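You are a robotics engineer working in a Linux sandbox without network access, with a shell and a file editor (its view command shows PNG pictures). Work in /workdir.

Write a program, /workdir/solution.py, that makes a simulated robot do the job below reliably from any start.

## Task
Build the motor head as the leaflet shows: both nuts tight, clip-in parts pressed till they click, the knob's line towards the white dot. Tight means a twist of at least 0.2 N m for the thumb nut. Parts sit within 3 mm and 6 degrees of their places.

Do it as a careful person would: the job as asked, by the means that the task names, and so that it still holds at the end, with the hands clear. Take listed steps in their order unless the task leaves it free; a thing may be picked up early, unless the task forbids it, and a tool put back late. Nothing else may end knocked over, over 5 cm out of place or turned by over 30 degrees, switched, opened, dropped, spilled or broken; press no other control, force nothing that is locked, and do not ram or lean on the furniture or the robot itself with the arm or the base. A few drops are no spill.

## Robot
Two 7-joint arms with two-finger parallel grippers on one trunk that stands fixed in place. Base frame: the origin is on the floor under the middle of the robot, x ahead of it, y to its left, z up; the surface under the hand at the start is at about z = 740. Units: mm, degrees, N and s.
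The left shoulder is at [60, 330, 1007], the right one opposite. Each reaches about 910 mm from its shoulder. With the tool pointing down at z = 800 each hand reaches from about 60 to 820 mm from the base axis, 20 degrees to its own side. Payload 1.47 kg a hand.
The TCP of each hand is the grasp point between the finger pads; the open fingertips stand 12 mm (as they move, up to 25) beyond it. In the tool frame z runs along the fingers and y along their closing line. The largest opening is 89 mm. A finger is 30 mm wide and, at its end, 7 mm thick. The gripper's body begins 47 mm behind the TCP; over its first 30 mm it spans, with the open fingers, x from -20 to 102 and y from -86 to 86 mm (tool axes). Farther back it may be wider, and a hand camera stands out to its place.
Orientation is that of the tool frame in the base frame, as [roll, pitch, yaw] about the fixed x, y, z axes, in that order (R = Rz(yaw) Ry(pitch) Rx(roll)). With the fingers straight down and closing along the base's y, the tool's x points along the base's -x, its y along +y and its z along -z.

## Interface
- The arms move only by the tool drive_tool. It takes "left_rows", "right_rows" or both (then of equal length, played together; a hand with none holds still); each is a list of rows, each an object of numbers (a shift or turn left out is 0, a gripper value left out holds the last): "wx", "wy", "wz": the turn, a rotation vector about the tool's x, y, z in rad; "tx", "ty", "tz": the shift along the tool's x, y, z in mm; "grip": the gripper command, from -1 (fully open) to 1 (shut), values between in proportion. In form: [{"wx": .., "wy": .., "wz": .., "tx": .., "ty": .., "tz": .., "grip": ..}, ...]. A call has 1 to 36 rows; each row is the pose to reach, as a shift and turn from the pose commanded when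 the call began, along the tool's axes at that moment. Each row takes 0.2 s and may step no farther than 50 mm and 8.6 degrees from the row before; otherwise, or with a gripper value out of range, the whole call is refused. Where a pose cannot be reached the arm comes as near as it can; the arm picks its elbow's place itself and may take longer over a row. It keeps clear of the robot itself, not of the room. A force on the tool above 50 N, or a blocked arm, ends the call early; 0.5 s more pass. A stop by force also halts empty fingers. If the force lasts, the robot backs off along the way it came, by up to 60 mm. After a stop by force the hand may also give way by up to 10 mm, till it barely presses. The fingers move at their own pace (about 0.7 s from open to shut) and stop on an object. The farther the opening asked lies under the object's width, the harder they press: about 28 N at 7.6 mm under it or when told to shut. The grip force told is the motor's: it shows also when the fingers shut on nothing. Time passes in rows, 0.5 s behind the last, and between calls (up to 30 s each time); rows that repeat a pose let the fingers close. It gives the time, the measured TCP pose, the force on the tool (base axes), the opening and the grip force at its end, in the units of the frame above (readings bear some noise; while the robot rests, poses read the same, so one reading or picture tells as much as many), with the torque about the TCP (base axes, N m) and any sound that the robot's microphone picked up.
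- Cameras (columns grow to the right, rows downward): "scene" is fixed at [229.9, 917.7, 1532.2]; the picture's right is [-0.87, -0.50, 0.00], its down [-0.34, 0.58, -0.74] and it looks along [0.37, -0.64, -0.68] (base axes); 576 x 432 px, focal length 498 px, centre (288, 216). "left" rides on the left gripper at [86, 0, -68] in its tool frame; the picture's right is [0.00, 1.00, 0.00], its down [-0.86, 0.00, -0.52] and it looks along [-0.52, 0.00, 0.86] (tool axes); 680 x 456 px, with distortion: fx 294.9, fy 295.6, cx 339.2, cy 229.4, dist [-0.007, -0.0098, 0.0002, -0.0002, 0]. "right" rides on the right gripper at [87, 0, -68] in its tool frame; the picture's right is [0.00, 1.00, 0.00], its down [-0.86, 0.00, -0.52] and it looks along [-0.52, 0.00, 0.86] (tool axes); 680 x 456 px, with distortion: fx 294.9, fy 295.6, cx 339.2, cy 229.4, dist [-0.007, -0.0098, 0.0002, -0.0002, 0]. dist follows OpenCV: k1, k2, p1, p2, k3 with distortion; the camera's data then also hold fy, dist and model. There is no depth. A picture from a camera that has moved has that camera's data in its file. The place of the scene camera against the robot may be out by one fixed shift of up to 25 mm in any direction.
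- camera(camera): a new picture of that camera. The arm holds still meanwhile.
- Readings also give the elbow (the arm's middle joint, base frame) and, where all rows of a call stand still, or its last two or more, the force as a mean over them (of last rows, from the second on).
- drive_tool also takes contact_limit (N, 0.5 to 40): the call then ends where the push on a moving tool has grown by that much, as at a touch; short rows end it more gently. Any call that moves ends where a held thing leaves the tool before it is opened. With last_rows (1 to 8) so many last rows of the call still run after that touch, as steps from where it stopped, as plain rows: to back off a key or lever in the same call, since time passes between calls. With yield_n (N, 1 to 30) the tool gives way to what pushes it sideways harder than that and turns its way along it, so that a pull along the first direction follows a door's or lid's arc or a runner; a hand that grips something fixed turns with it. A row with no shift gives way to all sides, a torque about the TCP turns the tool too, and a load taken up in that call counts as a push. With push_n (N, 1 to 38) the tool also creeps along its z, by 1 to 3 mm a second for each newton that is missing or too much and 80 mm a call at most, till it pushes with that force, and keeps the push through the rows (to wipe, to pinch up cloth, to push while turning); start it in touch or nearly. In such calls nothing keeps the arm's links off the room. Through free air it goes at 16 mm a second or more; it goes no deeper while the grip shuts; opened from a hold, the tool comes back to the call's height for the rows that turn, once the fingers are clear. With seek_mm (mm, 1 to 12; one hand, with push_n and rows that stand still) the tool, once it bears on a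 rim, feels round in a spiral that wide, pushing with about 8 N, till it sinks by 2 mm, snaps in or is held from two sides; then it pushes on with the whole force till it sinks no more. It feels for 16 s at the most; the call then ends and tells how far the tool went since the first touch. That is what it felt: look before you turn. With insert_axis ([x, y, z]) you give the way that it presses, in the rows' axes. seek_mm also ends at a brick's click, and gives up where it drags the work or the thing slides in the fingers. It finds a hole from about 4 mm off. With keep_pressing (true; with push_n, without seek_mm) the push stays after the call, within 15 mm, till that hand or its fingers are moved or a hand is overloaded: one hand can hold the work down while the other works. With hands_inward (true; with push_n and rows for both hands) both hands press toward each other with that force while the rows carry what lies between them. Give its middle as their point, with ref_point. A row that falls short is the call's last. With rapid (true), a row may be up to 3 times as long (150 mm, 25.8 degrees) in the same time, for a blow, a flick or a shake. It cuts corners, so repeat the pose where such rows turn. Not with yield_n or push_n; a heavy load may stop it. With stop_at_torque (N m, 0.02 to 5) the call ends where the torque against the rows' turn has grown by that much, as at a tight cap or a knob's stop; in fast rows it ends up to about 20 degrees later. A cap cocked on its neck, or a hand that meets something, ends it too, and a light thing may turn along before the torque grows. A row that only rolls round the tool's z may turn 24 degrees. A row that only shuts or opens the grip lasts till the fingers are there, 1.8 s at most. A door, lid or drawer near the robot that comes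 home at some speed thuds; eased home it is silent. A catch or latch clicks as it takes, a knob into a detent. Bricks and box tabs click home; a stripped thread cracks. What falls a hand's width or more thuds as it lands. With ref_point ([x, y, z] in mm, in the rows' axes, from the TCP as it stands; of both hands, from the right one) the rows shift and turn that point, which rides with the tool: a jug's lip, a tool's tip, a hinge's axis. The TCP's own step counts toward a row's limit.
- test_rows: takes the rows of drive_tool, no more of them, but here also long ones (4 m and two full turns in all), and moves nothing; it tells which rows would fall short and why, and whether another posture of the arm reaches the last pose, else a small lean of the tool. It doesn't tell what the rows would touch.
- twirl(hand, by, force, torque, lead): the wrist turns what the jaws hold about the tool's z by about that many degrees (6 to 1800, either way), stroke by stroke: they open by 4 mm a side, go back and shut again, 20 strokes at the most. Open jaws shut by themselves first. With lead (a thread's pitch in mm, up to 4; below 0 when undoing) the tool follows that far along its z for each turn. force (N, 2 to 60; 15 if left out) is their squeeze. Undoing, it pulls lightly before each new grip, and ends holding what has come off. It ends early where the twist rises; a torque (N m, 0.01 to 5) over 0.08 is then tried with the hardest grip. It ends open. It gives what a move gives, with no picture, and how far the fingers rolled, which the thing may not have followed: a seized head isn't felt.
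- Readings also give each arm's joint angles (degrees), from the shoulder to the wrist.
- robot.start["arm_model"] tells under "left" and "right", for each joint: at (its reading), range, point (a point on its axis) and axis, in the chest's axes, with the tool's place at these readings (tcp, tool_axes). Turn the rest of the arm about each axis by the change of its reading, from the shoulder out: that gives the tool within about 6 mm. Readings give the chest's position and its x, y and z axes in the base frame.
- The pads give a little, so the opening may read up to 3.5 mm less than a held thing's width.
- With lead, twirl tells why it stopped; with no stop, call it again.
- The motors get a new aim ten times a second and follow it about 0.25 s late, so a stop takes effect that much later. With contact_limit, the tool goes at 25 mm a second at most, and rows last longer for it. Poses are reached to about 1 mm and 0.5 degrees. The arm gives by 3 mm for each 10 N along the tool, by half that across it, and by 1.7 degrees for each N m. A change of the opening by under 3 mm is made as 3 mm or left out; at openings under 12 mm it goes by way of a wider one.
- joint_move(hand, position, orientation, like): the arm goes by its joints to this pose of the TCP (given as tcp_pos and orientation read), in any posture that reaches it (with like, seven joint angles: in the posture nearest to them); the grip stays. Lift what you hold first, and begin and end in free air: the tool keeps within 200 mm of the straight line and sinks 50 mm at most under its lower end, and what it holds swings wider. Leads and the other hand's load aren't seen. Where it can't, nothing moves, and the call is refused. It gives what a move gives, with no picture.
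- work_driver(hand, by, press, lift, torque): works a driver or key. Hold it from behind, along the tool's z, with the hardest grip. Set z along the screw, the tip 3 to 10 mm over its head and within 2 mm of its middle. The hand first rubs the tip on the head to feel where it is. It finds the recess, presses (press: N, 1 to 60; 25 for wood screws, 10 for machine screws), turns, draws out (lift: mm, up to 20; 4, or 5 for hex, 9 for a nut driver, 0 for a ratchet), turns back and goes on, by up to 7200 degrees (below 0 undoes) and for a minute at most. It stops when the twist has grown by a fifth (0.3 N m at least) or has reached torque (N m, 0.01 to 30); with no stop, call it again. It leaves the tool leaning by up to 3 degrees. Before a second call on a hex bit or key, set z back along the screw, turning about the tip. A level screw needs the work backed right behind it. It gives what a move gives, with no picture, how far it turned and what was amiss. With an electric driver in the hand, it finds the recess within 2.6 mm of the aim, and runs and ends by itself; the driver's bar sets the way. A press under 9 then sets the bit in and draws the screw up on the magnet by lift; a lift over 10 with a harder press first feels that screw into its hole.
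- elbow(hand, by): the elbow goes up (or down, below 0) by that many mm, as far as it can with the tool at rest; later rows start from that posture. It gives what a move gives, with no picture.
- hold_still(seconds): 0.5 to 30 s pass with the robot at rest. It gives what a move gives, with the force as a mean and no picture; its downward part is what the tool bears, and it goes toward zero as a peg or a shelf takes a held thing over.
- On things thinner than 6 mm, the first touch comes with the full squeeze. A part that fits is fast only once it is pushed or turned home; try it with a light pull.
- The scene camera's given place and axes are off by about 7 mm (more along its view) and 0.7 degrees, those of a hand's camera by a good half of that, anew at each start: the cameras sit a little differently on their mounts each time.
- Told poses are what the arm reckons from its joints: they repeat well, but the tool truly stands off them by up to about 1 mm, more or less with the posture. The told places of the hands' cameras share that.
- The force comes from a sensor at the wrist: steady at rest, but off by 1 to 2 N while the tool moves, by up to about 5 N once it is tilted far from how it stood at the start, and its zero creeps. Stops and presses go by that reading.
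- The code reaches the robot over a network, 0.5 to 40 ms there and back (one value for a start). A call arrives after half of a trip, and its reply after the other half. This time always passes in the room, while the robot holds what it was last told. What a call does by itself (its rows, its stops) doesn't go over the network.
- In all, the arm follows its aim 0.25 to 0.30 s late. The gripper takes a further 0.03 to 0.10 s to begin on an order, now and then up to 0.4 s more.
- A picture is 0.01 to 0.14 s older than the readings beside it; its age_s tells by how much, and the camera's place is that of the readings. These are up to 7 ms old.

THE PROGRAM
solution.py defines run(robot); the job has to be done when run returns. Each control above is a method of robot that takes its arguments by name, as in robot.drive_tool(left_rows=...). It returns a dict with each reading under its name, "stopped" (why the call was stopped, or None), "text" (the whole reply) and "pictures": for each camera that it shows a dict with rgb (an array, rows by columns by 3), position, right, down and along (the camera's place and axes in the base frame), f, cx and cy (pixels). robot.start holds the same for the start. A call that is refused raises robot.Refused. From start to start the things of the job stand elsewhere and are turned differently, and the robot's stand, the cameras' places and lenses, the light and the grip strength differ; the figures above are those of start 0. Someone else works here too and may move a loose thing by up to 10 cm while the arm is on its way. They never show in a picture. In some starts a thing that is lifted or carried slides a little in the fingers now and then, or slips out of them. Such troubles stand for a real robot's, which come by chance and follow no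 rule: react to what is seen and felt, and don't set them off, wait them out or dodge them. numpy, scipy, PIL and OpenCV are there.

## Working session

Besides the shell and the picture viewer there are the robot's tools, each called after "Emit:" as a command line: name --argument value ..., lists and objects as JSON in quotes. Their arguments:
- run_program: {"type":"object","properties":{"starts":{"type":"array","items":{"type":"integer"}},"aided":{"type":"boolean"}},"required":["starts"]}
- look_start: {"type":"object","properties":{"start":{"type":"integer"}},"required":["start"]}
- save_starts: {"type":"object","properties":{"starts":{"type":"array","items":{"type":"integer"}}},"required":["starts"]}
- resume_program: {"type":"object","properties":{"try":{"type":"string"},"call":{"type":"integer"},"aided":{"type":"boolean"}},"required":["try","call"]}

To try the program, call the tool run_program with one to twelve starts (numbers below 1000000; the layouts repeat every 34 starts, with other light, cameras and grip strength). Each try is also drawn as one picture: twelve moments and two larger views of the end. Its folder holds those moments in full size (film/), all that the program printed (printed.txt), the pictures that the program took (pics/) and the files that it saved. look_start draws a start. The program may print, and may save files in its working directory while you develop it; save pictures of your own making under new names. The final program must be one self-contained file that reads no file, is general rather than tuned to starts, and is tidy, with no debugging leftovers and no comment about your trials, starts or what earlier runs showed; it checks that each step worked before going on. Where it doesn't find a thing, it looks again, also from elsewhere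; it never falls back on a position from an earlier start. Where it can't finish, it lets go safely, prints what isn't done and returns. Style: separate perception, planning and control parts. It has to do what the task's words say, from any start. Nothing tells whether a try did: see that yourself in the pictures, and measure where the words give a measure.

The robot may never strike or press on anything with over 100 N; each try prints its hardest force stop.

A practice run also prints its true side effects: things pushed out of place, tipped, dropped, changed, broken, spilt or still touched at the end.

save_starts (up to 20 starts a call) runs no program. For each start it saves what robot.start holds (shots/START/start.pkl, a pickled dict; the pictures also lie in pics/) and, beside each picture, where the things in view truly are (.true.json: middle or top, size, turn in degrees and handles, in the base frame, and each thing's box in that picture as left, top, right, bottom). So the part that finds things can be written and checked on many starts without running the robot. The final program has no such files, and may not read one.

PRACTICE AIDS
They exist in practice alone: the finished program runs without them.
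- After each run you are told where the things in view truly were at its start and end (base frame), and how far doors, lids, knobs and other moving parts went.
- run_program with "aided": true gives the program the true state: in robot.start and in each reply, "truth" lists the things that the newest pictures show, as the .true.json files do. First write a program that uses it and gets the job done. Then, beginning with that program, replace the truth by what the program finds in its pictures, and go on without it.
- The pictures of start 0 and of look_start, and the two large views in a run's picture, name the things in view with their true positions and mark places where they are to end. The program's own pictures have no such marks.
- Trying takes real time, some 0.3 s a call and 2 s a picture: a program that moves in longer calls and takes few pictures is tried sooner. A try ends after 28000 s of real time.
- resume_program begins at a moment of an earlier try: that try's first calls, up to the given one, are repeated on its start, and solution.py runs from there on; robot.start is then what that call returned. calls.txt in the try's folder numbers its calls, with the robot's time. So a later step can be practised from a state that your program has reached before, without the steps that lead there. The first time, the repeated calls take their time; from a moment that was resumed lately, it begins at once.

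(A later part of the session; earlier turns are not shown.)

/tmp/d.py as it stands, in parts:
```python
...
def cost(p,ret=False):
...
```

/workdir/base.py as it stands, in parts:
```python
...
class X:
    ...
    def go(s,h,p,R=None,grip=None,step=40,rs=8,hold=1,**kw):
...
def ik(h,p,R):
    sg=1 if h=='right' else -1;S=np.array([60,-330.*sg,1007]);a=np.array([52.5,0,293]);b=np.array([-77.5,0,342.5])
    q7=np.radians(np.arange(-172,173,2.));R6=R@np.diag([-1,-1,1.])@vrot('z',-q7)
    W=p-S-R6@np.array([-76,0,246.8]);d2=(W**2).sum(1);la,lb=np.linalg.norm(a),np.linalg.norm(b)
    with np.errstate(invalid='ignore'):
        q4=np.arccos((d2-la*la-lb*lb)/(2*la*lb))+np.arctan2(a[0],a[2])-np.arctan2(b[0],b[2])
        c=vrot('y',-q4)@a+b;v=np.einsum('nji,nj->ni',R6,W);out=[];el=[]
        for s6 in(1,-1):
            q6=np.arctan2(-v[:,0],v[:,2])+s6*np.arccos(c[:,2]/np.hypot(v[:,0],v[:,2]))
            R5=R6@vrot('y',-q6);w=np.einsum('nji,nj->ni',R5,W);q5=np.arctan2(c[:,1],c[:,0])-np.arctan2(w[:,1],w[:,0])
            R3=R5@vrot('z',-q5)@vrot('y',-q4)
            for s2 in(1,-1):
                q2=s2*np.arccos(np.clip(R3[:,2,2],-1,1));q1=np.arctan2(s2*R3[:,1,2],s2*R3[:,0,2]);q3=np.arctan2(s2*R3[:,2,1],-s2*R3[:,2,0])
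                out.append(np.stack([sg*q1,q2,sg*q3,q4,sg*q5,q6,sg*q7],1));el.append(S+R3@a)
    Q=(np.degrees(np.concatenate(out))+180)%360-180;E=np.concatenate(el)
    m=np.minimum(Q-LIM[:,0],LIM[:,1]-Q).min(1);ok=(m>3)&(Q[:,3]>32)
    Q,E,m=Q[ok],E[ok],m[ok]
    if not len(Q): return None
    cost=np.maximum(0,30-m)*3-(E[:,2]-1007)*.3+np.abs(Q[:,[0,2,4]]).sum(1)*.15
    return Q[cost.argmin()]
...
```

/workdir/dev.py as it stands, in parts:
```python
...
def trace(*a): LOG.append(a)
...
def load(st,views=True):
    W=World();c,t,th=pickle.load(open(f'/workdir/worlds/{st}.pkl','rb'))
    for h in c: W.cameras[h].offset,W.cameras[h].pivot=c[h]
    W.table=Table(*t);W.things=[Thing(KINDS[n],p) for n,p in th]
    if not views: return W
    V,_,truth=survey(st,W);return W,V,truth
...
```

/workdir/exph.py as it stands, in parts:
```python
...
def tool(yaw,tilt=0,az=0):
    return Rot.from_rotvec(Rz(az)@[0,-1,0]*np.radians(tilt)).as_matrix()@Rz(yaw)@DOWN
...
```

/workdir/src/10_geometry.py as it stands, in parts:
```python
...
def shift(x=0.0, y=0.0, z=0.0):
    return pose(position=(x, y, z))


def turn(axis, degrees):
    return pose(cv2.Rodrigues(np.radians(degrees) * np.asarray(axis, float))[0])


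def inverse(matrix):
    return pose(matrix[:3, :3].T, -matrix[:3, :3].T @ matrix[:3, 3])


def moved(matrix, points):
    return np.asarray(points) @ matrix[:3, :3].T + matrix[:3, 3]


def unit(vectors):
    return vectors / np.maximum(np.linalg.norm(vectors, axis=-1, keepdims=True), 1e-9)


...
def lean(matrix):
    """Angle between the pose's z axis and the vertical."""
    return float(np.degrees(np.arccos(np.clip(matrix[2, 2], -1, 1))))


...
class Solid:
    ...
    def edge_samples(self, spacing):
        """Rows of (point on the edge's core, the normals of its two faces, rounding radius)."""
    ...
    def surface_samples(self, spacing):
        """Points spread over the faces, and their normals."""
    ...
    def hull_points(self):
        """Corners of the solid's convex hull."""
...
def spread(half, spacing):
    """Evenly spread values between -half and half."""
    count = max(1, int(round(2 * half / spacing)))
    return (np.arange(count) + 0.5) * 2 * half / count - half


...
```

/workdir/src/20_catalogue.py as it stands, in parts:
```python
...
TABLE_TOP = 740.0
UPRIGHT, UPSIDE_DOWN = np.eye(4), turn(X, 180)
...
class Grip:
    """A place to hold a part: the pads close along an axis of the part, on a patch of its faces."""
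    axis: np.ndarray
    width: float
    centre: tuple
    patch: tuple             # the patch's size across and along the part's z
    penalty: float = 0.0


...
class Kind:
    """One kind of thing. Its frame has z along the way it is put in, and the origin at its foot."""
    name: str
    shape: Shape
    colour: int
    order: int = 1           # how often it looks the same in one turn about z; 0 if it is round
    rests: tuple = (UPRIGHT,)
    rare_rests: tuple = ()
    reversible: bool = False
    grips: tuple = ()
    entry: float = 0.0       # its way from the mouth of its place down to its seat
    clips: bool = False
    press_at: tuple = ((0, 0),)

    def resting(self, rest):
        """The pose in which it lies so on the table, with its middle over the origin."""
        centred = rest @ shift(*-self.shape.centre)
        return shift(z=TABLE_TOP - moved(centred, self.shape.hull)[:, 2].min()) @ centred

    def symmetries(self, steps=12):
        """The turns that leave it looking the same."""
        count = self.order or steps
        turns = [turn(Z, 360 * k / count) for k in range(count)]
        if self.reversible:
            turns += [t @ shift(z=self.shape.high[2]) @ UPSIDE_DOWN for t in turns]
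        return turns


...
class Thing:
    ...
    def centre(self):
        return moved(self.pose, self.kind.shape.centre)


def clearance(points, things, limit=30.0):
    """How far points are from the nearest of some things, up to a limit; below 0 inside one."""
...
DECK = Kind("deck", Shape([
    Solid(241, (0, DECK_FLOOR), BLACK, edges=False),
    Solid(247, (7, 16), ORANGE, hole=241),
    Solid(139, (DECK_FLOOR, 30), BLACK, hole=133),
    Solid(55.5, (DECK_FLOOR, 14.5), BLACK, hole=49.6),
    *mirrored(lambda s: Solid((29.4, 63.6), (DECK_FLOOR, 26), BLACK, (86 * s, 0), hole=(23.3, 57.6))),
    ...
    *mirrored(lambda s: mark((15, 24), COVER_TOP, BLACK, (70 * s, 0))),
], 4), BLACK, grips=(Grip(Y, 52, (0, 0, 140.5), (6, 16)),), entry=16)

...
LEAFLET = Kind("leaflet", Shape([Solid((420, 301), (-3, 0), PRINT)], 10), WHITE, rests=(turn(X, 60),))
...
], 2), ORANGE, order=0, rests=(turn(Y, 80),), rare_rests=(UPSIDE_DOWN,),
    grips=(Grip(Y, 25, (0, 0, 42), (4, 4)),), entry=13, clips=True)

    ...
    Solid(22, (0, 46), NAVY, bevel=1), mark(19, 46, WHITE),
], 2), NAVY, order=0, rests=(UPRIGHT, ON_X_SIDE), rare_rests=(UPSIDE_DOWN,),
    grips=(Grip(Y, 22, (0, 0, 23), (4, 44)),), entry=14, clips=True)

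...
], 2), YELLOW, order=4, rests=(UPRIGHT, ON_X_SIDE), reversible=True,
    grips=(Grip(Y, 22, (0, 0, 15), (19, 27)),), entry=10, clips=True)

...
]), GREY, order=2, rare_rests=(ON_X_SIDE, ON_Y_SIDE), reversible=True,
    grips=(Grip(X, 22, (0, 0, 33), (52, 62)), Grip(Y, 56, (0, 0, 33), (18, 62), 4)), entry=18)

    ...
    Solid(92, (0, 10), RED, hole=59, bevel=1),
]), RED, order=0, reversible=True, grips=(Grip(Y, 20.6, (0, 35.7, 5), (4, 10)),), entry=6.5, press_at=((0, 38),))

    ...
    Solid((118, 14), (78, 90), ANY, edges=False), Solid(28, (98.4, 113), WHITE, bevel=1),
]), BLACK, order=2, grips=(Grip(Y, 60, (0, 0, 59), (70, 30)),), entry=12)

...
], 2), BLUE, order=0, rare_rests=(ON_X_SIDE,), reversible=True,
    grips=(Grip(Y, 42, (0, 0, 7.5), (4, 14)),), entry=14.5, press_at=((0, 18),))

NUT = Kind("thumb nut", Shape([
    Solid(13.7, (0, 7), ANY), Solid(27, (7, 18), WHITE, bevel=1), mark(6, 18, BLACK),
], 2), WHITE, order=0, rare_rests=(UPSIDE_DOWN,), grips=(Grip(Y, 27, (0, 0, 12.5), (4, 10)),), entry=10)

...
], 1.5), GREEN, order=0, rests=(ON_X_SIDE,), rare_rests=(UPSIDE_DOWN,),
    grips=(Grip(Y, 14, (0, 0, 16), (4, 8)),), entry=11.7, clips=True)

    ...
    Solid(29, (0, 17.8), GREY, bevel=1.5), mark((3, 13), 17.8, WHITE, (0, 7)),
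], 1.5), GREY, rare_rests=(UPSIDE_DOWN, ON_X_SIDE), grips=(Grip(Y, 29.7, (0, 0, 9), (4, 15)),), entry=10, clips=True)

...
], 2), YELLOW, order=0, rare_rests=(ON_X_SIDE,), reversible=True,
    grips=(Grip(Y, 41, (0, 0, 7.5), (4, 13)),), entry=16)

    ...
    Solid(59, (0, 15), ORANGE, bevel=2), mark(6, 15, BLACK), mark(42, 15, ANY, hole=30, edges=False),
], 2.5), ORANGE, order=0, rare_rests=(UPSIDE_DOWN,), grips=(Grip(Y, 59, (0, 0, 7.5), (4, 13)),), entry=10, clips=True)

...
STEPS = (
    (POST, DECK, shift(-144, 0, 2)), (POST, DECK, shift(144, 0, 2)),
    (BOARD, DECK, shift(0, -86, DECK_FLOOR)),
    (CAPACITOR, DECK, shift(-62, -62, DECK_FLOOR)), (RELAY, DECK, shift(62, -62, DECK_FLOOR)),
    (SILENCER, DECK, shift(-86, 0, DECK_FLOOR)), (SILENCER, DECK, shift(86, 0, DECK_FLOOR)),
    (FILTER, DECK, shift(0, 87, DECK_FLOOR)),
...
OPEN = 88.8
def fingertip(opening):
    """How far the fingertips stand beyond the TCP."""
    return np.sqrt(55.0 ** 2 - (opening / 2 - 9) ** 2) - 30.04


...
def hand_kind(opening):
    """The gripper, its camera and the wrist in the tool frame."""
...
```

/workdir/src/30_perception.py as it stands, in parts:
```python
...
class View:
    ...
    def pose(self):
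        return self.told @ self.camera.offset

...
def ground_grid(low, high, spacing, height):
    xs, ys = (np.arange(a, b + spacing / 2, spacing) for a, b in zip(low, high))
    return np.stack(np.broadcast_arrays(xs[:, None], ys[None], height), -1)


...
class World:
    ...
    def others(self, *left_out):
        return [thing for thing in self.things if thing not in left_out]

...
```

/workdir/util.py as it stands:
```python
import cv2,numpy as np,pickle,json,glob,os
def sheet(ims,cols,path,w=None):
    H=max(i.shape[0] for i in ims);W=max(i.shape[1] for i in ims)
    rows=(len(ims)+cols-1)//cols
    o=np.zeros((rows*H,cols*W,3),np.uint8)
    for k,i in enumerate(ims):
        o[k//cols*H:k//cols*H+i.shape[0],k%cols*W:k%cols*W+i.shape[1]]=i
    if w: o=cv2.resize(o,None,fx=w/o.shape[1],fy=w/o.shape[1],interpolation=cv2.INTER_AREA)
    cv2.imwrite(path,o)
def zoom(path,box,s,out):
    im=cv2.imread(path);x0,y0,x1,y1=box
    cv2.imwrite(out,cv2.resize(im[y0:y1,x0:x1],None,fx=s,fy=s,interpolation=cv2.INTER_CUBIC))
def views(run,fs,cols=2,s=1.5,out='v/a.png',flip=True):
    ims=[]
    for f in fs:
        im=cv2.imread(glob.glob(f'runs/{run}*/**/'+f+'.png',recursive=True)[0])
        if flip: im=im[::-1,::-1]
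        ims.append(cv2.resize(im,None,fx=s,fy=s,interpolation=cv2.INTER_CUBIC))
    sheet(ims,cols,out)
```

View /workdir/v/a.png

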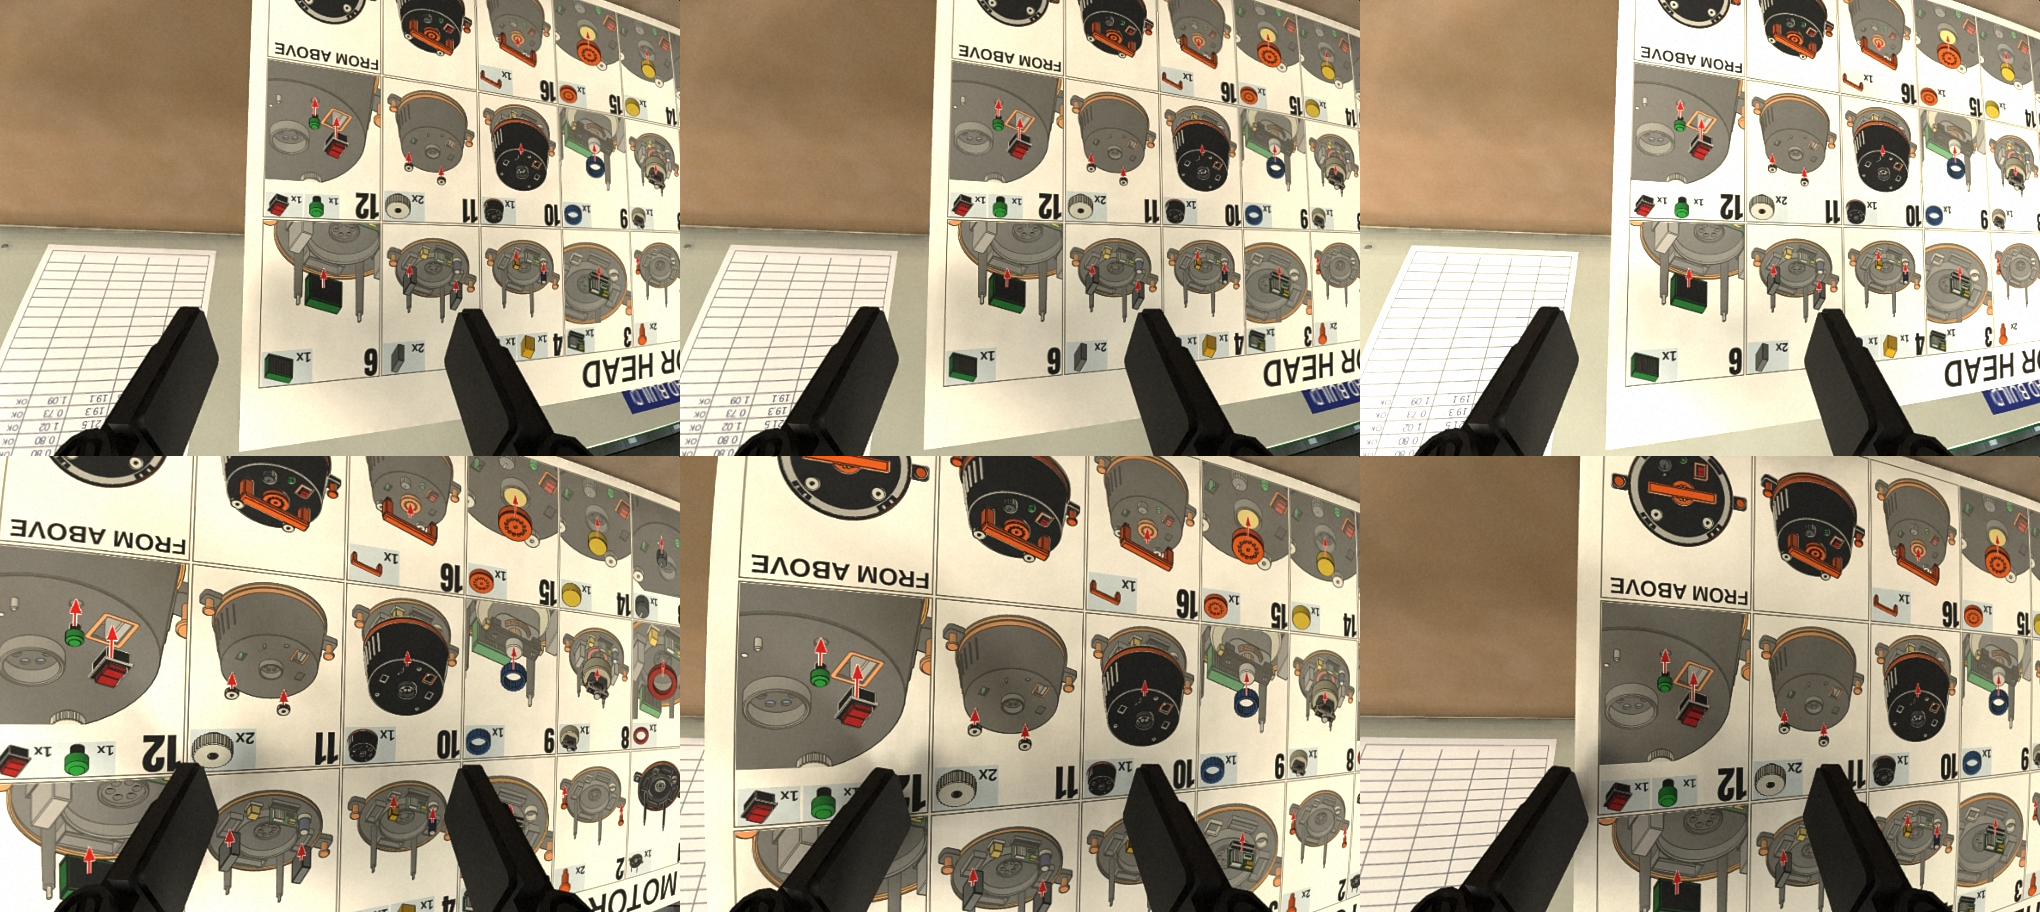

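View /workdir/v/b.png

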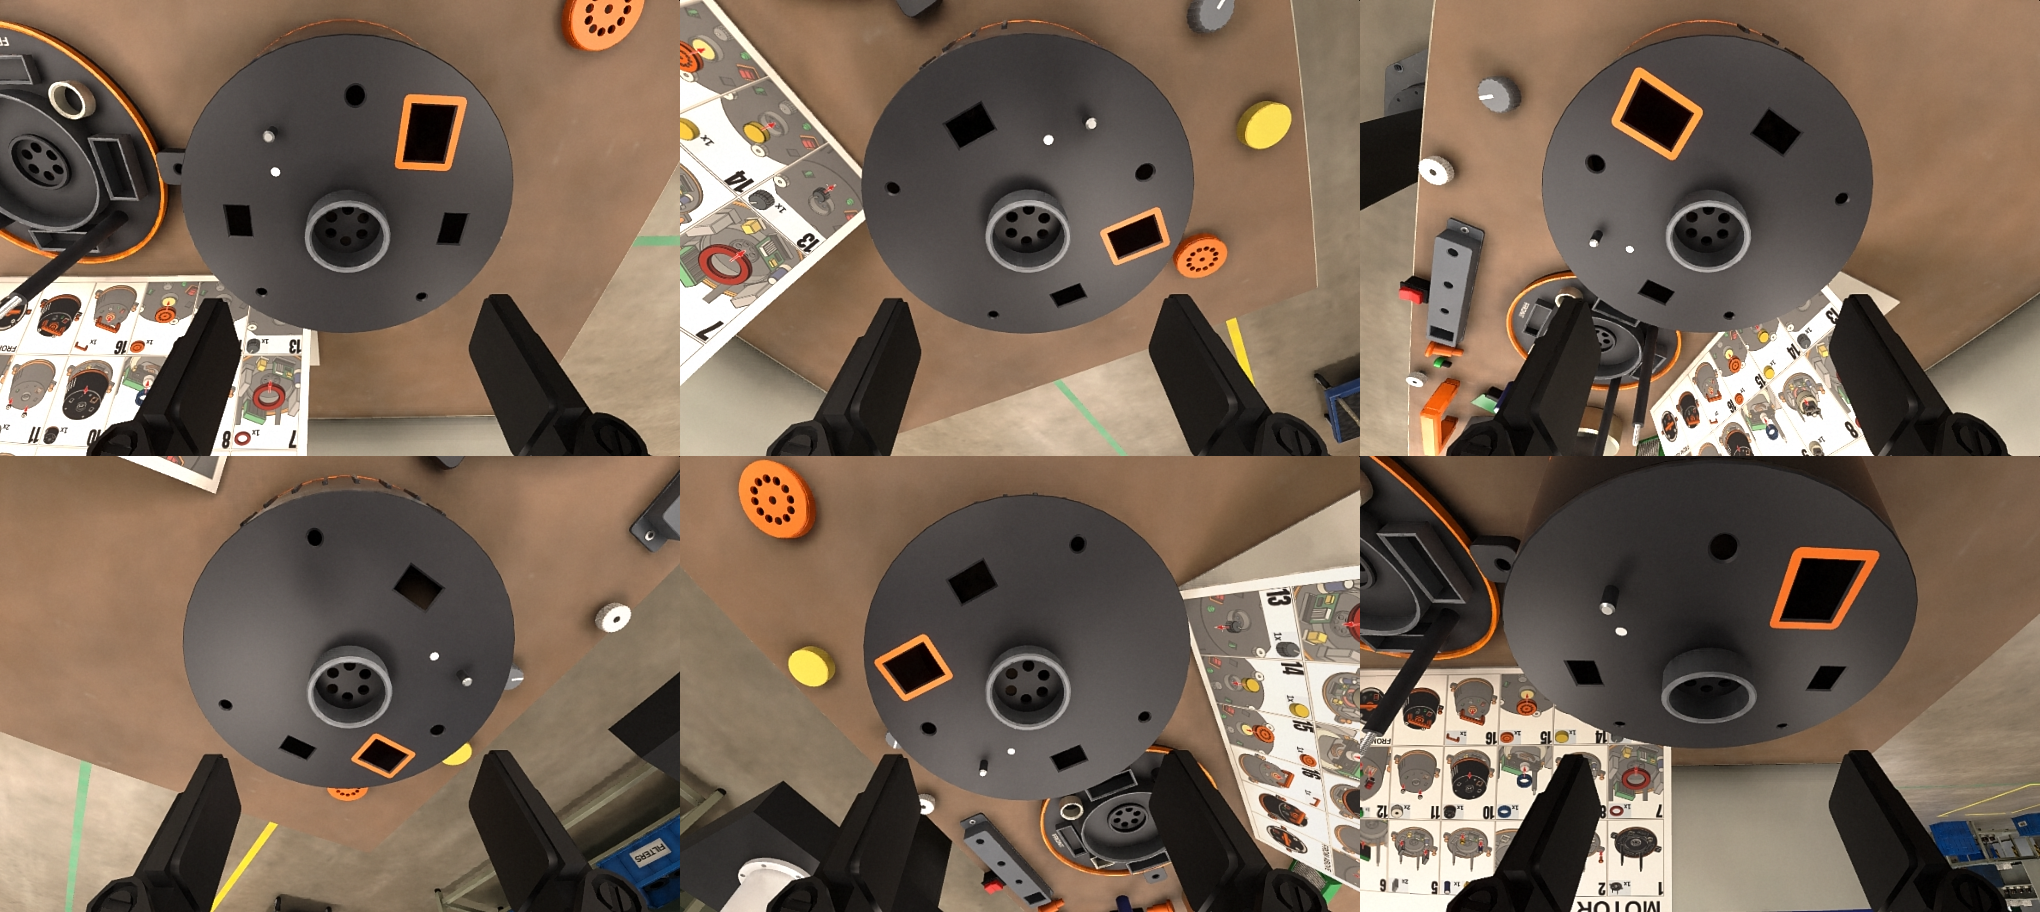

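```bash
cd /workdir && python - <<'E'
import re
s=open('src/20_catalogue.py').read()
s=s.replace('''    patch: tuple             # the patch's size across and along the part's z
    penalty: float = 0.0
''','''    patch: tuple             # the patch's size across and along the part's z; a line on a round face
    penalty: float = 0.0
    headings: int = 1        # in how many directions about the part's z the same grip can be taken
    steepest: float = 180.0  # how far the tool may lean from the part's z
''')
s=s.replace('''    clips: bool = False
    press_at: tuple = ((0, 0),)
''','''    clips: bool = False
    soft: bool = False
    press_at: tuple = ((0, 0),)
''')
s=s.replace("Grip(Y, 52, (0, 0, 140.5), (6, 16)),), entry=16)","Grip(Y, 52, (0, 0, 140.5), (0, 16), headings=24, steepest=30),), entry=18, press_at=())")
s=s.replace("Grip(Y, 25, (0, 0, 42), (4, 4)),)","Grip(Y, 25, (0, 0, 42), (0, 5)),)")
s=s.replace("grips=(Grip(Y, 22, (0, 0, 23), (4, 44)),)","grips=(Grip(Y, 22, (0, 0, 23), (0, 44)), Grip(Z, 46, (0, 0, 23), (14, 14), 3))")
s=s.replace("grips=(Grip(Y, 22, (0, 0, 15), (19, 27)),)","grips=(Grip(Y, 22, (0, 0, 15), (19, 27)), Grip(Z, 30, (0, 0, 15), (19, 19), 3))")
s=s.replace("(18, 62), 4)), entry=18)","(18, 62), 4)), entry=18, soft=True)")
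s=s.replace("grips=(Grip(Y, 20.6, (0, 35.7, 5), (4, 10)),), entry=6.5, press_at=((0, 38),))","grips=(Grip(Y, 20.6, (0, 35.7, 5), (24, 9)),), entry=10, soft=True,\n    press_at=((0, 38), (33, -19), (-33, -19)))")
s=s.replace("grips=(Grip(Y, 60, (0, 0, 59), (70, 30)),), entry=12)","grips=(Grip(Y, 60, (0, 0, 59), (30, 30), steepest=45),), entry=12)")
s=s.replace("grips=(Grip(Y, 42, (0, 0, 7.5), (4, 14)),), entry=14.5, press_at=((0, 18),))","grips=(Grip(Y, 42, (0, 0, 7.5), (0, 14)),), entry=14.5, soft=True, press_at=((0, 18), (0, -18)))")
s=s.replace("Grip(Y, 27, (0, 0, 12.5), (4, 10)),), entry=10)","Grip(Y, 27, (0, 0, 12.5), (0, 10)),), entry=16, press_at=())")
s=s.replace("grips=(Grip(Y, 14, (0, 0, 16), (4, 8)),)","grips=(Grip(Y, 14, (0, 0, 16), (0, 8)),)")
s=s.replace("grips=(Grip(Y, 29.7, (0, 0, 9), (4, 15)),), entry=10, clips=True)","\n    grips=(Grip(Y, 29.7, (0, 0, 9), (0, 15), headings=24),), entry=10, clips=True)").replace("ON_X_SIDE), \n","ON_X_SIDE),\n")
s=s.replace("grips=(Grip(Y, 41, (0, 0, 7.5), (4, 13)),), entry=16)","grips=(Grip(Y, 41, (0, 0, 7.5), (0, 13)),), entry=16.5, soft=True)")
s=s.replace("grips=(Grip(Y, 59, (0, 0, 7.5), (4, 13)),)","grips=(Grip(Y, 59, (0, 0, 7.5), (0, 13)),)")
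open('src/20_catalogue.py','w').write(s)
E
cat > src/40_planning.py <<'E'


# ======================================================================================
# Planning
# ======================================================================================

# ---- The arms ----

HANDS = ("left", "right")
SIDE = {"left": -1, "right": 1}
SHOULDER = {hand: np.array([60.0, -330.0 * SIDE[hand], 1007.0]) for hand in HANDS}
UPPER_ARM, FOREARM, WRIST_TO_TCP = np.array([52.5, 0, 293]), np.array([-77.5, 0, 342.5]), np.array([-76, 0, 246.8])
JOINT_RANGE = np.array([(-175, 175), (-116, 118), (-175, 175), (23, 181), (-175, 175), (-95, 178), (-175, 175)], float)
HALF_TURN = np.diag([-1.0, -1.0, 1.0])
ARM_RADIUS = 58


def spins(axis, radians):
    """Rotation matrices about the y or the z axis."""
    i, j, k = {"y": (2, 0, 1), "z": (0, 1, 2)}[axis]
    matrices = np.zeros(np.shape(radians) + (3, 3))
    matrices[..., i, i] = matrices[..., j, j] = np.cos(radians)
    matrices[..., j, i], matrices[..., i, j], matrices[..., k, k] = np.sin(radians), -np.sin(radians), 1
    return matrices


def joint_signs(hand):
    return np.where(np.arange(7) % 2, 1, SIDE[hand])


def forward(hand, joints):
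    """The tool's poses, the elbows and the wrists for rows of joint angles."""
    q = np.moveaxis(np.radians(joints * joint_signs(hand)), -1, 0)
    axes = spins("z", q[0]) @ spins("y", q[1]) @ spins("z", q[2])
    elbows, axes = SHOULDER[hand] + axes @ UPPER_ARM, axes @ spins("y", q[3])
    wrists, axes = elbows + axes @ FOREARM, axes @ spins("z", q[4]) @ spins("y", q[5])
    tools = np.tile(np.eye(4), axes.shape[:-2] + (1, 1))
    tools[..., :3, :3], tools[..., :3, 3] = axes @ spins("z", q[6]) @ HALF_TURN, wrists + axes @ WRIST_TO_TCP
    return tools, elbows, wrists


def postures(hand, tools, step):
    """The ways to reach each pose, for steps of the last joint: whose pose it is, joint angles, elbow and wrist."""
    rolls = np.radians(np.arange(-162, 163, step))
    owner, q7 = (a.ravel() for a in np.meshgrid(np.arange(len(tools)), rolls, indexing="ij"))
    last = tools[owner, :3, :3] @ HALF_TURN @ spins("z", -q7)
    reach = tools[owner, :3, 3] - SHOULDER[hand] - last @ WRIST_TO_TCP
    upper, fore = np.linalg.norm(UPPER_ARM), np.linalg.norm(FOREARM)
    bend = (dot(reach, reach) - upper ** 2 - fore ** 2) / (2 * upper * fore)
    q4 = np.arccos(np.clip(bend, -1, 1)) + np.arctan2(*UPPER_ARM[::2]) - np.arctan2(*FOREARM[::2])
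    span, seen = spins("y", -q4) @ UPPER_ARM + FOREARM, np.einsum("nji,nj->ni", last, reach)
    flex = span[:, 2] / np.hypot(seen[:, 0], seen[:, 2])
    possible = (np.abs(bend) < 1) & (np.abs(flex) < 1)
    owner, q7, last, reach, q4, span, seen, flex = (a[possible] for a in (owner, q7, last, reach, q4, span, seen, flex))
    ways = []
    for wrist_way in (1, -1):
        q6 = np.arctan2(-seen[:, 0], seen[:, 2]) + wrist_way * np.arccos(flex)
        axes = last @ spins("y", -q6)
        local = np.einsum("nji,nj->ni", axes, reach)
        q5 = np.arctan2(span[:, 1], span[:, 0]) - np.arctan2(local[:, 1], local[:, 0])
        axes = axes @ spins("z", -q5) @ spins("y", -q4)
        for s in (1, -1):
            q = np.stack([np.arctan2(s * axes[:, 1, 2], s * axes[:, 0, 2]), s * np.arccos(np.clip(axes[:, 2, 2], -1, 1)),
                          np.arctan2(s * axes[:, 2, 1], -s * axes[:, 2, 0]), q4, q5, q6, q7], 1)
            joints = (np.degrees(q) * joint_signs(hand) + 180) % 360 - 180
            ways.append((owner, joints, SHOULDER[hand] + axes @ UPPER_ARM, SHOULDER[hand] + reach))
    return [np.concatenate(column) for column in zip(*ways)]


def forearm_lift(relief, elbows, wrists):
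    """How much higher forearms would have to be to clear what is on the table."""
    points = wrists[..., None, :] + np.linspace(0, 1, 7)[:, None] * (elbows - wrists)[..., None, :]
    return relief.lift(points - ARM_RADIUS * Z, ARM_RADIUS)


def best_postures(hand, tools, relief, step=3, like=None):
    """For each pose the easiest posture, or one like a given one, and its strain (inf if there is none)."""
    owner, joints, elbows, wrists = postures(hand, tools, step)
    room = np.minimum(joints - JOINT_RANGE[:, 0], JOINT_RANGE[:, 1] - joints)
    arm = unit(wrists - SHOULDER[hand])
    elbow_side = elbows - SHOULDER[hand] - dot(elbows - SHOULDER[hand], arm)[:, None] * arm
    swivel = np.degrees(np.arccos(np.clip(dot(unit(elbow_side), unit(Z - arm[:, 2:] * arm)), -1, 1)))
    outside = np.linalg.norm((wrists - SHOULDER[hand])[:, :2], axis=1)
    strain = ((np.maximum(40 - room, 0) ** 2).sum(1) / 100 + (swivel / 25) ** 2 + np.abs(joints[:, 2:5:2]).sum(1) / 60
              + np.maximum(260 - outside, 0) / 20)
    fit = (room.min(1) > 12) & (swivel < 70) & (outside > 150) & (np.abs(joints[:, 2:5:2]).max(1) < 125)
    fit[fit] = forearm_lift(relief, elbows[fit], wrists[fit]) < -5
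    rank = strain if like is None else strain + np.abs(joints - like).sum(1) / 8
    order = np.flatnonzero(fit)[np.argsort(-rank[fit])]
    chosen, strains = np.zeros((len(tools), 7)), np.full(len(tools), np.inf)
    chosen[owner[order]], strains[owner[order]] = joints[order], strain[order]
    return chosen, strains


def posture_for(hand, tool, relief, like=None):
    joints, strains = best_postures(hand, tool[None], relief, 1, like)
    return joints[0] if np.isfinite(strains[0]) else None


# ---- Room for the hand ----

class Relief:
    """The height of the table and of some things on it, for each square mm."""

    CORNER, SIZE, COARSE = np.array([100, -750]), (1100, 1800), 4

    def __init__(self, things):
        self.heights, self.widened = np.full(self.SIZE, TABLE_TOP, np.float32), {}
        for thing in things:
            back = inverse(thing.pose)
            ray = np.where(np.abs(back[:3, 2]) < 1e-9, 1e-9, -back[:3, 2])
            for solid in thing.kind.shape.bulk:
                hull = moved(thing.pose, solid.hull_points())[:, :2] - self.CORNER
                low, high = (np.clip(p, 0, self.SIZE).astype(int) for p in (hull.min(0) - 1, hull.max(0) + 2))
                if (high > low).all():
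                    starts = ground_grid(low + self.CORNER, high + self.CORNER - 1, 1, 1500.0)
                    flat = moved(back, starts.reshape(-1, 3))
                    tops = 1500 - solid.hit(flat, np.broadcast_to(ray, flat.shape)).reshape(starts.shape[:2])
                    window = self.heights[low[0]:high[0], low[1]:high[1]]
                    np.maximum(window, tops, out=window)
        self.level = 25 + max([TABLE_TOP + DECK.shape.high[2]] + [
            moved(t.pose, t.kind.shape.hull)[:, 2].max() for t in things if t.kind is not LEAFLET])

    def lift(self, points, margin):
        """How much higher sets of points would have to be to clear all that lies within a margin around them."""
        cell = 1 if margin < 8 else self.COARSE
        if margin not in self.widened:
            steps = np.arange(-(margin // cell), margin // cell + 1)
            disc = (np.hypot(*np.meshgrid(steps, steps)) <= margin / cell + 0.3).astype(np.uint8)
            blocks = cv2.dilate(self.heights, np.ones((cell, cell), np.uint8))[::cell, ::cell]
            self.widened[margin] = cv2.dilate(blocks, disc)
        heights = self.widened[margin]
        i, j = (np.clip((points[..., k] - self.CORNER[k]) / cell + 0.5, 0, heights.shape[k] - 1).astype(np.int32)
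                for k in (0, 1))
        return (heights[i, j] - points[..., 2]).max(-1)


@functools.lru_cache(maxsize=None)
def hand_points(opening):
    """Points on the fingers' edges, and more sparsely on the rest of the hand, in the tool frame."""
    solids = hand_kind(round(opening)).shape.solids
    fingers = [s for s in solids if s.half[1] < 6.5]
    rest = [s for s in solids if s not in fingers]
    tips = np.vstack([np.r_[s.hull_points(), s.edge_samples(4)[:, :3]] for s in fingers])
    body = np.vstack([np.r_[s.edge_samples(16)[:, :3], s.surface_samples(18)[0], s.hull_points()[::3 if s.round else 1]]
                      for s in rest])
    return tips.astype(np.float32), body.astype(np.float32)


def underside(points, cell):
    """The lowest of the points over each square of a grid."""
    points = points[np.argsort(points[:, 2])]
    return points[np.unique(np.floor(points[:, :2] / cell) @ (1, 4096), return_index=True)[1]]


def hand_lift(relief, rotation, positions, openings, margin):
    """How much higher a hand at each of some positions would have to be, to keep a margin from what is around."""
    tips, body = (np.vstack(sets) @ rotation.T.astype(np.float32) for sets in zip(*map(hand_points, openings)))
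    positions = np.asarray(positions, np.float32)[..., None, :]
    return np.maximum(relief.lift(positions + underside(tips, 1.5), margin),
                      relief.lift(positions + underside(body, 7), 4 + 2 * margin) + 2 * margin)


def lowest_point(tool, opening, load):
    """The height of the lowest point of a hand and of its load (points in the tool frame)."""
    return moved(tool, np.vstack([*hand_points(opening), load]))[:, 2].min()


# ---- Grasps ----

PAD_HALF_WIDTH, PAD_LENGTH = 15.0, 36.0
TIGHT, ROOMY = 2, 5       # margins about the fingers
FINGER_GAP = 5.0          # between an open finger and the part


@dataclass(eq=False)
class Grasps:
    """Grasps of one kind with the same turn of the tool against the part: the tool's positions, and their costs."""
    grip: Grip
    rotation: np.ndarray
    positions: np.ndarray
    costs: np.ndarray

    @property
    def openings(self):
        return self.grip.width, min(self.grip.width + 2 * FINGER_GAP, OPEN)


def pad_places(grip, pitch):
    """Where the patch's middle may lie in the tool's x and z so that the pads hold well, and at what cost."""
    step = np.clip(np.hypot(*grip.patch) / 10, 1.5, 4)
    patch = np.array([(a, b) for a in spread(grip.patch[0] / 2, step) for b in spread(grip.patch[1] / 2, step / 2)])
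    cosine, sine = np.cos(np.radians(pitch)), np.sin(np.radians(pitch))
    on_pad = patch @ np.array([[-cosine, sine], [-sine, -cosine]])
    tip, span = fingertip(grip.width), np.abs(on_pad).max(0)
    across = np.arange(0, PAD_HALF_WIDTH + span[0], 2 * step) if pitch % 180 else np.array([0.0, 8.0])
    depths = np.arange(tip - 22, tip + span[1], step / (1 if pitch % 180 else 2))
    places = np.array([(x, z) for x in np.r_[across, -across[1:]] for z in depths])
    spots = places[:, None] + on_pad
    inset = np.minimum(np.minimum(PAD_HALF_WIDTH - np.abs(spots[..., 0]), tip - spots[..., 1]),
                       spots[..., 1] - tip + PAD_LENGTH)
    held = np.clip(inset, 0, 1)
    weights = held / np.maximum(held.sum(1, keepdims=True), 1e-9)
    middle = weights @ patch
    extent = np.sqrt(12 * np.maximum(weights @ dot(patch, patch) - dot(middle, middle), 0))
    wanted, deepest = min(np.sqrt(12 * patch.var(0).sum()), 22), inset.max(1)
    costs = (12 * np.maximum(1 - extent / wanted, 0) + np.maximum(7 - deepest, 0) + 0.25 * np.abs(middle[:, 0])
             + 0.05 * np.abs(weights[:, None] @ spots)[:, 0, 0] + grip.penalty)
    good = (extent > min(4, 0.8 * wanted)) & (deepest > 3.4)
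    return places[good], costs[good]


@functools.lru_cache(maxsize=None)
def grasps_of(kind):
    """All ways to hold a kind, in its own frame, leaving out those that its symmetries give."""
    found = []
    for grip, pitch in itertools.product(kind.grips, range(-165, 181, 15)):
        up = X if grip.axis is Z else Z
        centred = grip.axis is not Z and not np.any(grip.centre[:2])
        for side in (1,) if centred and (kind.order != 1 or grip.headings > 1) else (1, -1):
            if abs(pitch) > grip.steepest:
                continue
            y = side * grip.axis
            rotation = np.stack([np.cross(y, -up), y, -up], 1) @ turn(Y, pitch)[:3, :3]
            places, costs = pad_places(grip, pitch)
            positions = grip.centre - places @ rotation.T[::2]
            grasps = Grasps(grip, rotation, positions, costs)
            tips, body = (np.vstack(sets) @ rotation.T for sets in zip(*map(hand_points, grasps.openings)))
            body = body[np.linalg.norm(body + positions.mean(0) - kind.shape.centre, axis=1) < kind.shape.radius + 40]
            free = kind.shape.clearance(positions[:, None] + tips).min(1) > -1
            free &= kind.shape.clearance(positions[:, None] + body).min(1, initial=9) > 2.5
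            for spin in spins("z", 2 * np.pi * np.arange(grip.headings) / grip.headings) if free.any() else ():
                found.append(Grasps(grip, spin @ rotation, positions[free] @ spin.T, costs[free]))
    return found


class Site:
    """A pose of a part, on the table or in its seat, with what it costs each hand to hold it there in each way."""

    def __init__(self, kind, place, relief, entry=0.0, penalty=0.0):
        self.kind, self.pose, self.entry = kind, place, entry
        families = grasps_of(kind)
        ends = np.cumsum([0] + [len(family.costs) for family in families])
        self.costs = np.full((len(HANDS), ends[-1]), np.inf)
        self.tools, self.gaps = np.zeros(self.costs.shape + (4, 4)), np.zeros(self.costs.shape)
        stances = []
        for index, frame in itertools.product(range(len(families)), place @ np.array(kind.symmetries(24))):
            stance = self._stance(families[index], frame, relief)
            if stance is not None:
                stances.append((np.arange(ends[index], ends[index + 1]), *stance))
        if not stances:
            return
        typical = np.array([tools[costs.argmin()] for _, tools, costs, _ in stances])
        for h, hand in enumerate(HANDS):
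            strains = np.maximum(*(best_postures(hand, shift(z=up) @ typical, relief)[1] for up in (0, entry + 70)))
            for (rows, tools, costs, gaps), strain in zip(stances, strains):
                better = costs + strain + penalty < self.costs[h, rows]
                self.costs[h, rows[better]] = (costs + strain + penalty)[better]
                self.tools[h, rows[better]], self.gaps[h, rows[better]] = tools[better], gaps[better]

    def _stance(self, family, frame, relief):
        """The tool's poses for some grasps, what it costs to be there, and how far above its place the part is let go."""
        rotation = frame[:3, :3] @ family.rotation
        tilt = 180 - lean(rotation)
        if tilt > 91 or abs(rotation[2, 1]) > 0.3 or rotation[2, 0] < -0.6:
            return None
        positions = moved(frame, family.positions)
        screwed = self.kind is NUT and self.entry > 0
        allowed = 0.0 if screwed else max(self.entry - 4, 0)
        lift = hand_lift(relief, rotation, positions, family.openings, TIGHT) + 1.2
        free = lift <= allowed
        if screwed:
            free &= (tilt < 1) & (np.linalg.norm(family.positions[:, :2], axis=1) < 0.1)
        if not free.any():
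            return None
        gaps, cramped = np.maximum(lift, 0), np.zeros(len(lift))
        cramped[free] = hand_lift(relief, rotation, positions[free], family.openings, ROOMY) + 2.5 - gaps[free]
        shallow = np.maximum(min(self.entry, 9) - self.entry + gaps, 0)
        costs = ((tilt / 30) ** 2 + 15 * abs(rotation[2, 1]) + np.clip(cramped, 0, 4) + 2 * shallow
                 + np.minimum(gaps, 1) + 0.1 * gaps)
        tools = np.tile(pose(rotation), (len(positions), 1, 1))
        tools[:, :3, 3] = positions
        return tools, np.where(free, costs, np.inf), gaps


@dataclass(eq=False)
class Transfer:
    """One move of a part by one hand."""
    hand: str
    grasps: Grasps
    take: np.ndarray      # the tool's pose at the part
    put: np.ndarray       # the tool's pose with the part at its goal
    gap: float            # how far above that the fingers have to let go
    goal: Site
    cost: float


def best_transfer(start, goal):
    families = grasps_of(start.kind)
    costs = start.costs + goal.costs + np.concatenate([family.costs for family in families])
    best = np.unravel_index(costs.argmin(), costs.shape)
    family = families[np.searchsorted(np.cumsum([len(f.costs) for f in families]), best[1], "right")]
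    return Transfer(HANDS[best[0]], family, start.tools[best], goal.tools[best], goal.gaps[best], goal, costs[best])


# ---- Moving a part to its seat, with stops on the table where one grasp won't do ----

STOP_COST = 9.0


def free_spots(kind, relief, table, near, count):
    """Roomy places on the table, well within reach, and each some way from the others."""
    bare = (relief.heights[::5, ::5] <= TABLE_TOP).astype(np.uint8)
    grid = ground_grid(Relief.CORNER, Relief.CORNER + Relief.SIZE - 5, 5, TABLE_TOP)
    size = np.linalg.norm(kind.shape.hull[:, :2] - kind.shape.centre[:2], axis=1).max()
    size = size if kind.rests == (UPRIGHT,) else kind.shape.radius
    room = np.minimum(5 * cv2.distanceTransform(bare, cv2.DIST_L2, 5), table.inset(grid) - 20) - size
    ranges = np.array([np.linalg.norm((grid - SHOULDER[hand])[..., :2], axis=2) for hand in HANDS])
    merit = (np.minimum(room, 60) - 0.3 * np.maximum(ranges[0] - 560, 0) - 0.3 * np.maximum(380 - ranges.min(0), 0)
             - 0.03 * np.linalg.norm(grid - near, axis=2))
    merit[room < 12], spots = -np.inf, []
    for k in range(count):
        shared = merit - 0.3 * np.maximum(ranges[1] - 600, 0) * (k % 2)
        if np.isfinite(shared.max()):
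            spots.append(grid[np.unravel_index(shared.argmax(), merit.shape)])
            merit[np.linalg.norm(grid - spots[-1], axis=2) < 70] = -np.inf
    return spots


def stops(kind, spots, relief):
    """Sites on the table at which a part can be put down to be taken anew."""
    for spot, rest in itertools.product(spots, kind.rests + tuple(r for r in kind.rare_rests if abs(r[2, 2]) < 0.5)):
        standing = rest is UPRIGHT
        span = 360 / (kind.order or 360) if standing else 180 if kind.reversible else 360
        for angle in np.arange(0, span, 30):
            place = shift(*spot[:2]) @ turn(Z, angle) @ kind.resting(rest)
            yield Site(kind, place, relief, penalty=0 if standing else 2)


def plan_transfer(world, part, seat):
    """The first move of the cheapest chain of moves that brings a part to its seat; None if there is none."""
    kind, relief = part.kind, Relief(world.others(part))
    start, goal = Site(kind, part.pose, relief), Site(kind, seat, relief, kind.entry)
    best = best_transfer(start, goal)
    if best.cost < 2.2 * STOP_COST or not np.isfinite(start.costs).any():
        return best if np.isfinite(best.cost) else None
    total, sites = best.cost, []
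    for spot in free_spots(kind, relief, world.table, part.centre, 6):
        sites += stops(kind, [spot], relief)
        onward = [best_transfer(site, goal).cost for site in sites]
        hopeful = [(sites[k], onward[k]) for k in np.argsort(onward)[:8]]
        for site, direct in zip(sites, onward):
            first = best_transfer(start, site)
            if first.cost + STOP_COST < total:
                rest = min([direct] + [best_transfer(site, other).cost + STOP_COST + last for other, last in hopeful])
                if first.cost + STOP_COST + rest < total:
                    best, total = first, first.cost + STOP_COST + rest
        if total < 4 * STOP_COST:
            break
    trace("plan", kind.name, total)
    return best if np.isfinite(total) else None
E
cat > t_plan.py <<'E'
from dev import *
def simulate(st,only=None):
    W=load(st,False);done=[];out=[]
    for kind,base,seat in STEPS:
        b=W.of(base)[0];goal=b.pose@seat
        part=min([t for t in W.of(kind) if t not in done],key=lambda t:np.linalg.norm(t.centre-goal[:3,3]))
        s='';t=time.time()
        for k in range(4 if not only or kind.name in only else 0):
            tr=plan_transfer(W,part,goal)
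            if tr is None: s+=' FAIL';break
            s+=' %s%d(%d>%d w%d g%.0f)'%(tr.hand[0],tr.cost,180-lean(tr.take)+.5,180-lean(tr.put)+.5,tr.grasps.grip.width,tr.gap)
            part.pose=tr.put@inverse(tr.take)@part.pose
            if tr.goal.entry: break
        if s: out.append('%s%s %.0fs'%(kind.name.split()[-1],s,time.time()-t))
        part.pose=goal;done.append(part)
    print(st,'; '.join(out),flush=True)
only=[a for a in sys.argv[1:] if not a.isdigit()]
for st in sys.argv[1:]:
    if st.isdigit(): simulate(int(st),only)
E
./py - <<'E'
from dev import *
q=np.array([39.4,-15.6,-14.4,121.5,-4.0,73.6,-153.4]);print(forward('left',q))
for k in dict.fromkeys(s[0] for s in STEPS):
    t=time.time();g=grasps_of(k);print(k.name,len(g),sum(len(f.costs) for f in g),round(time.time()-t,1))
print([len(p) for p in hand_points(22)])
E
time ./py t_plan.py 34
```

```text
(array([[  -1.  ,    0.  ,    0.  ,  429.12],
       [   0.  ,    1.  ,   -0.  ,  172.55],
       [  -0.  ,   -0.  ,   -1.  , 1034.07],
       [   0.  ,    0.  ,    0.  ,    1.  ]]), array([  45.25,  359.01, 1302.88]), array([ 360.9 ,  206.75, 1280.78]))
cord post 24 2330 0.3
speed board 48 1516 0.3
capacitor 72 6432 0.3
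relay 72 4878 0.3
silencer 48 2580 0.3
exhaust filter 48 2616 0.4
gasket 44 688 0.3
motor 7 61 0.1
motor mount 24 3054 0.2
cover 120 5424 0.2
thumb nut 24 3180 0.2
pilot lens 24 2806 0.2
rocker 48 2045 0.3
knob 576 81648 0.1
air filter pad 24 3028 0.1
vent cap 24 2756 0.1
handle 64 1617 0.8
[320, 1012]Traceback (most recent call last):
  File "/workdir/t_plan.py", line 19, in <module>
    if st.isdigit(): simulate(int(st),only)
                     ~~~~~~~~^^^^^^^^^^^^^^
  File "/workdir/t_plan.py", line 9, in simulate
    tr=plan_transfer(W,part,goal)
  File "/workdir/src/40_planning.py", line 348, in plan_transfer
    for spot in free_spots(kind, relief, world.table, part.centre, 6):
                ~~~~~~~~~~^^^^^^^^^^^^^^^^^^^^^^^^^^^^^^^^^^^^^^^^^^^
  File "/workdir/src/40_planning.py", line 316, in free_spots
    size = size if kind.rests == (UPRIGHT,) else kind.shape.radius
                   ^^^^^^^^^^^^^^^^^^^^^^^^
ValueError: The truth value of an array with more than one element is ambiguous. Use a.any() or a.all()

real	0m28.993s
user	0m28.786s
sys	0m0.200s
```

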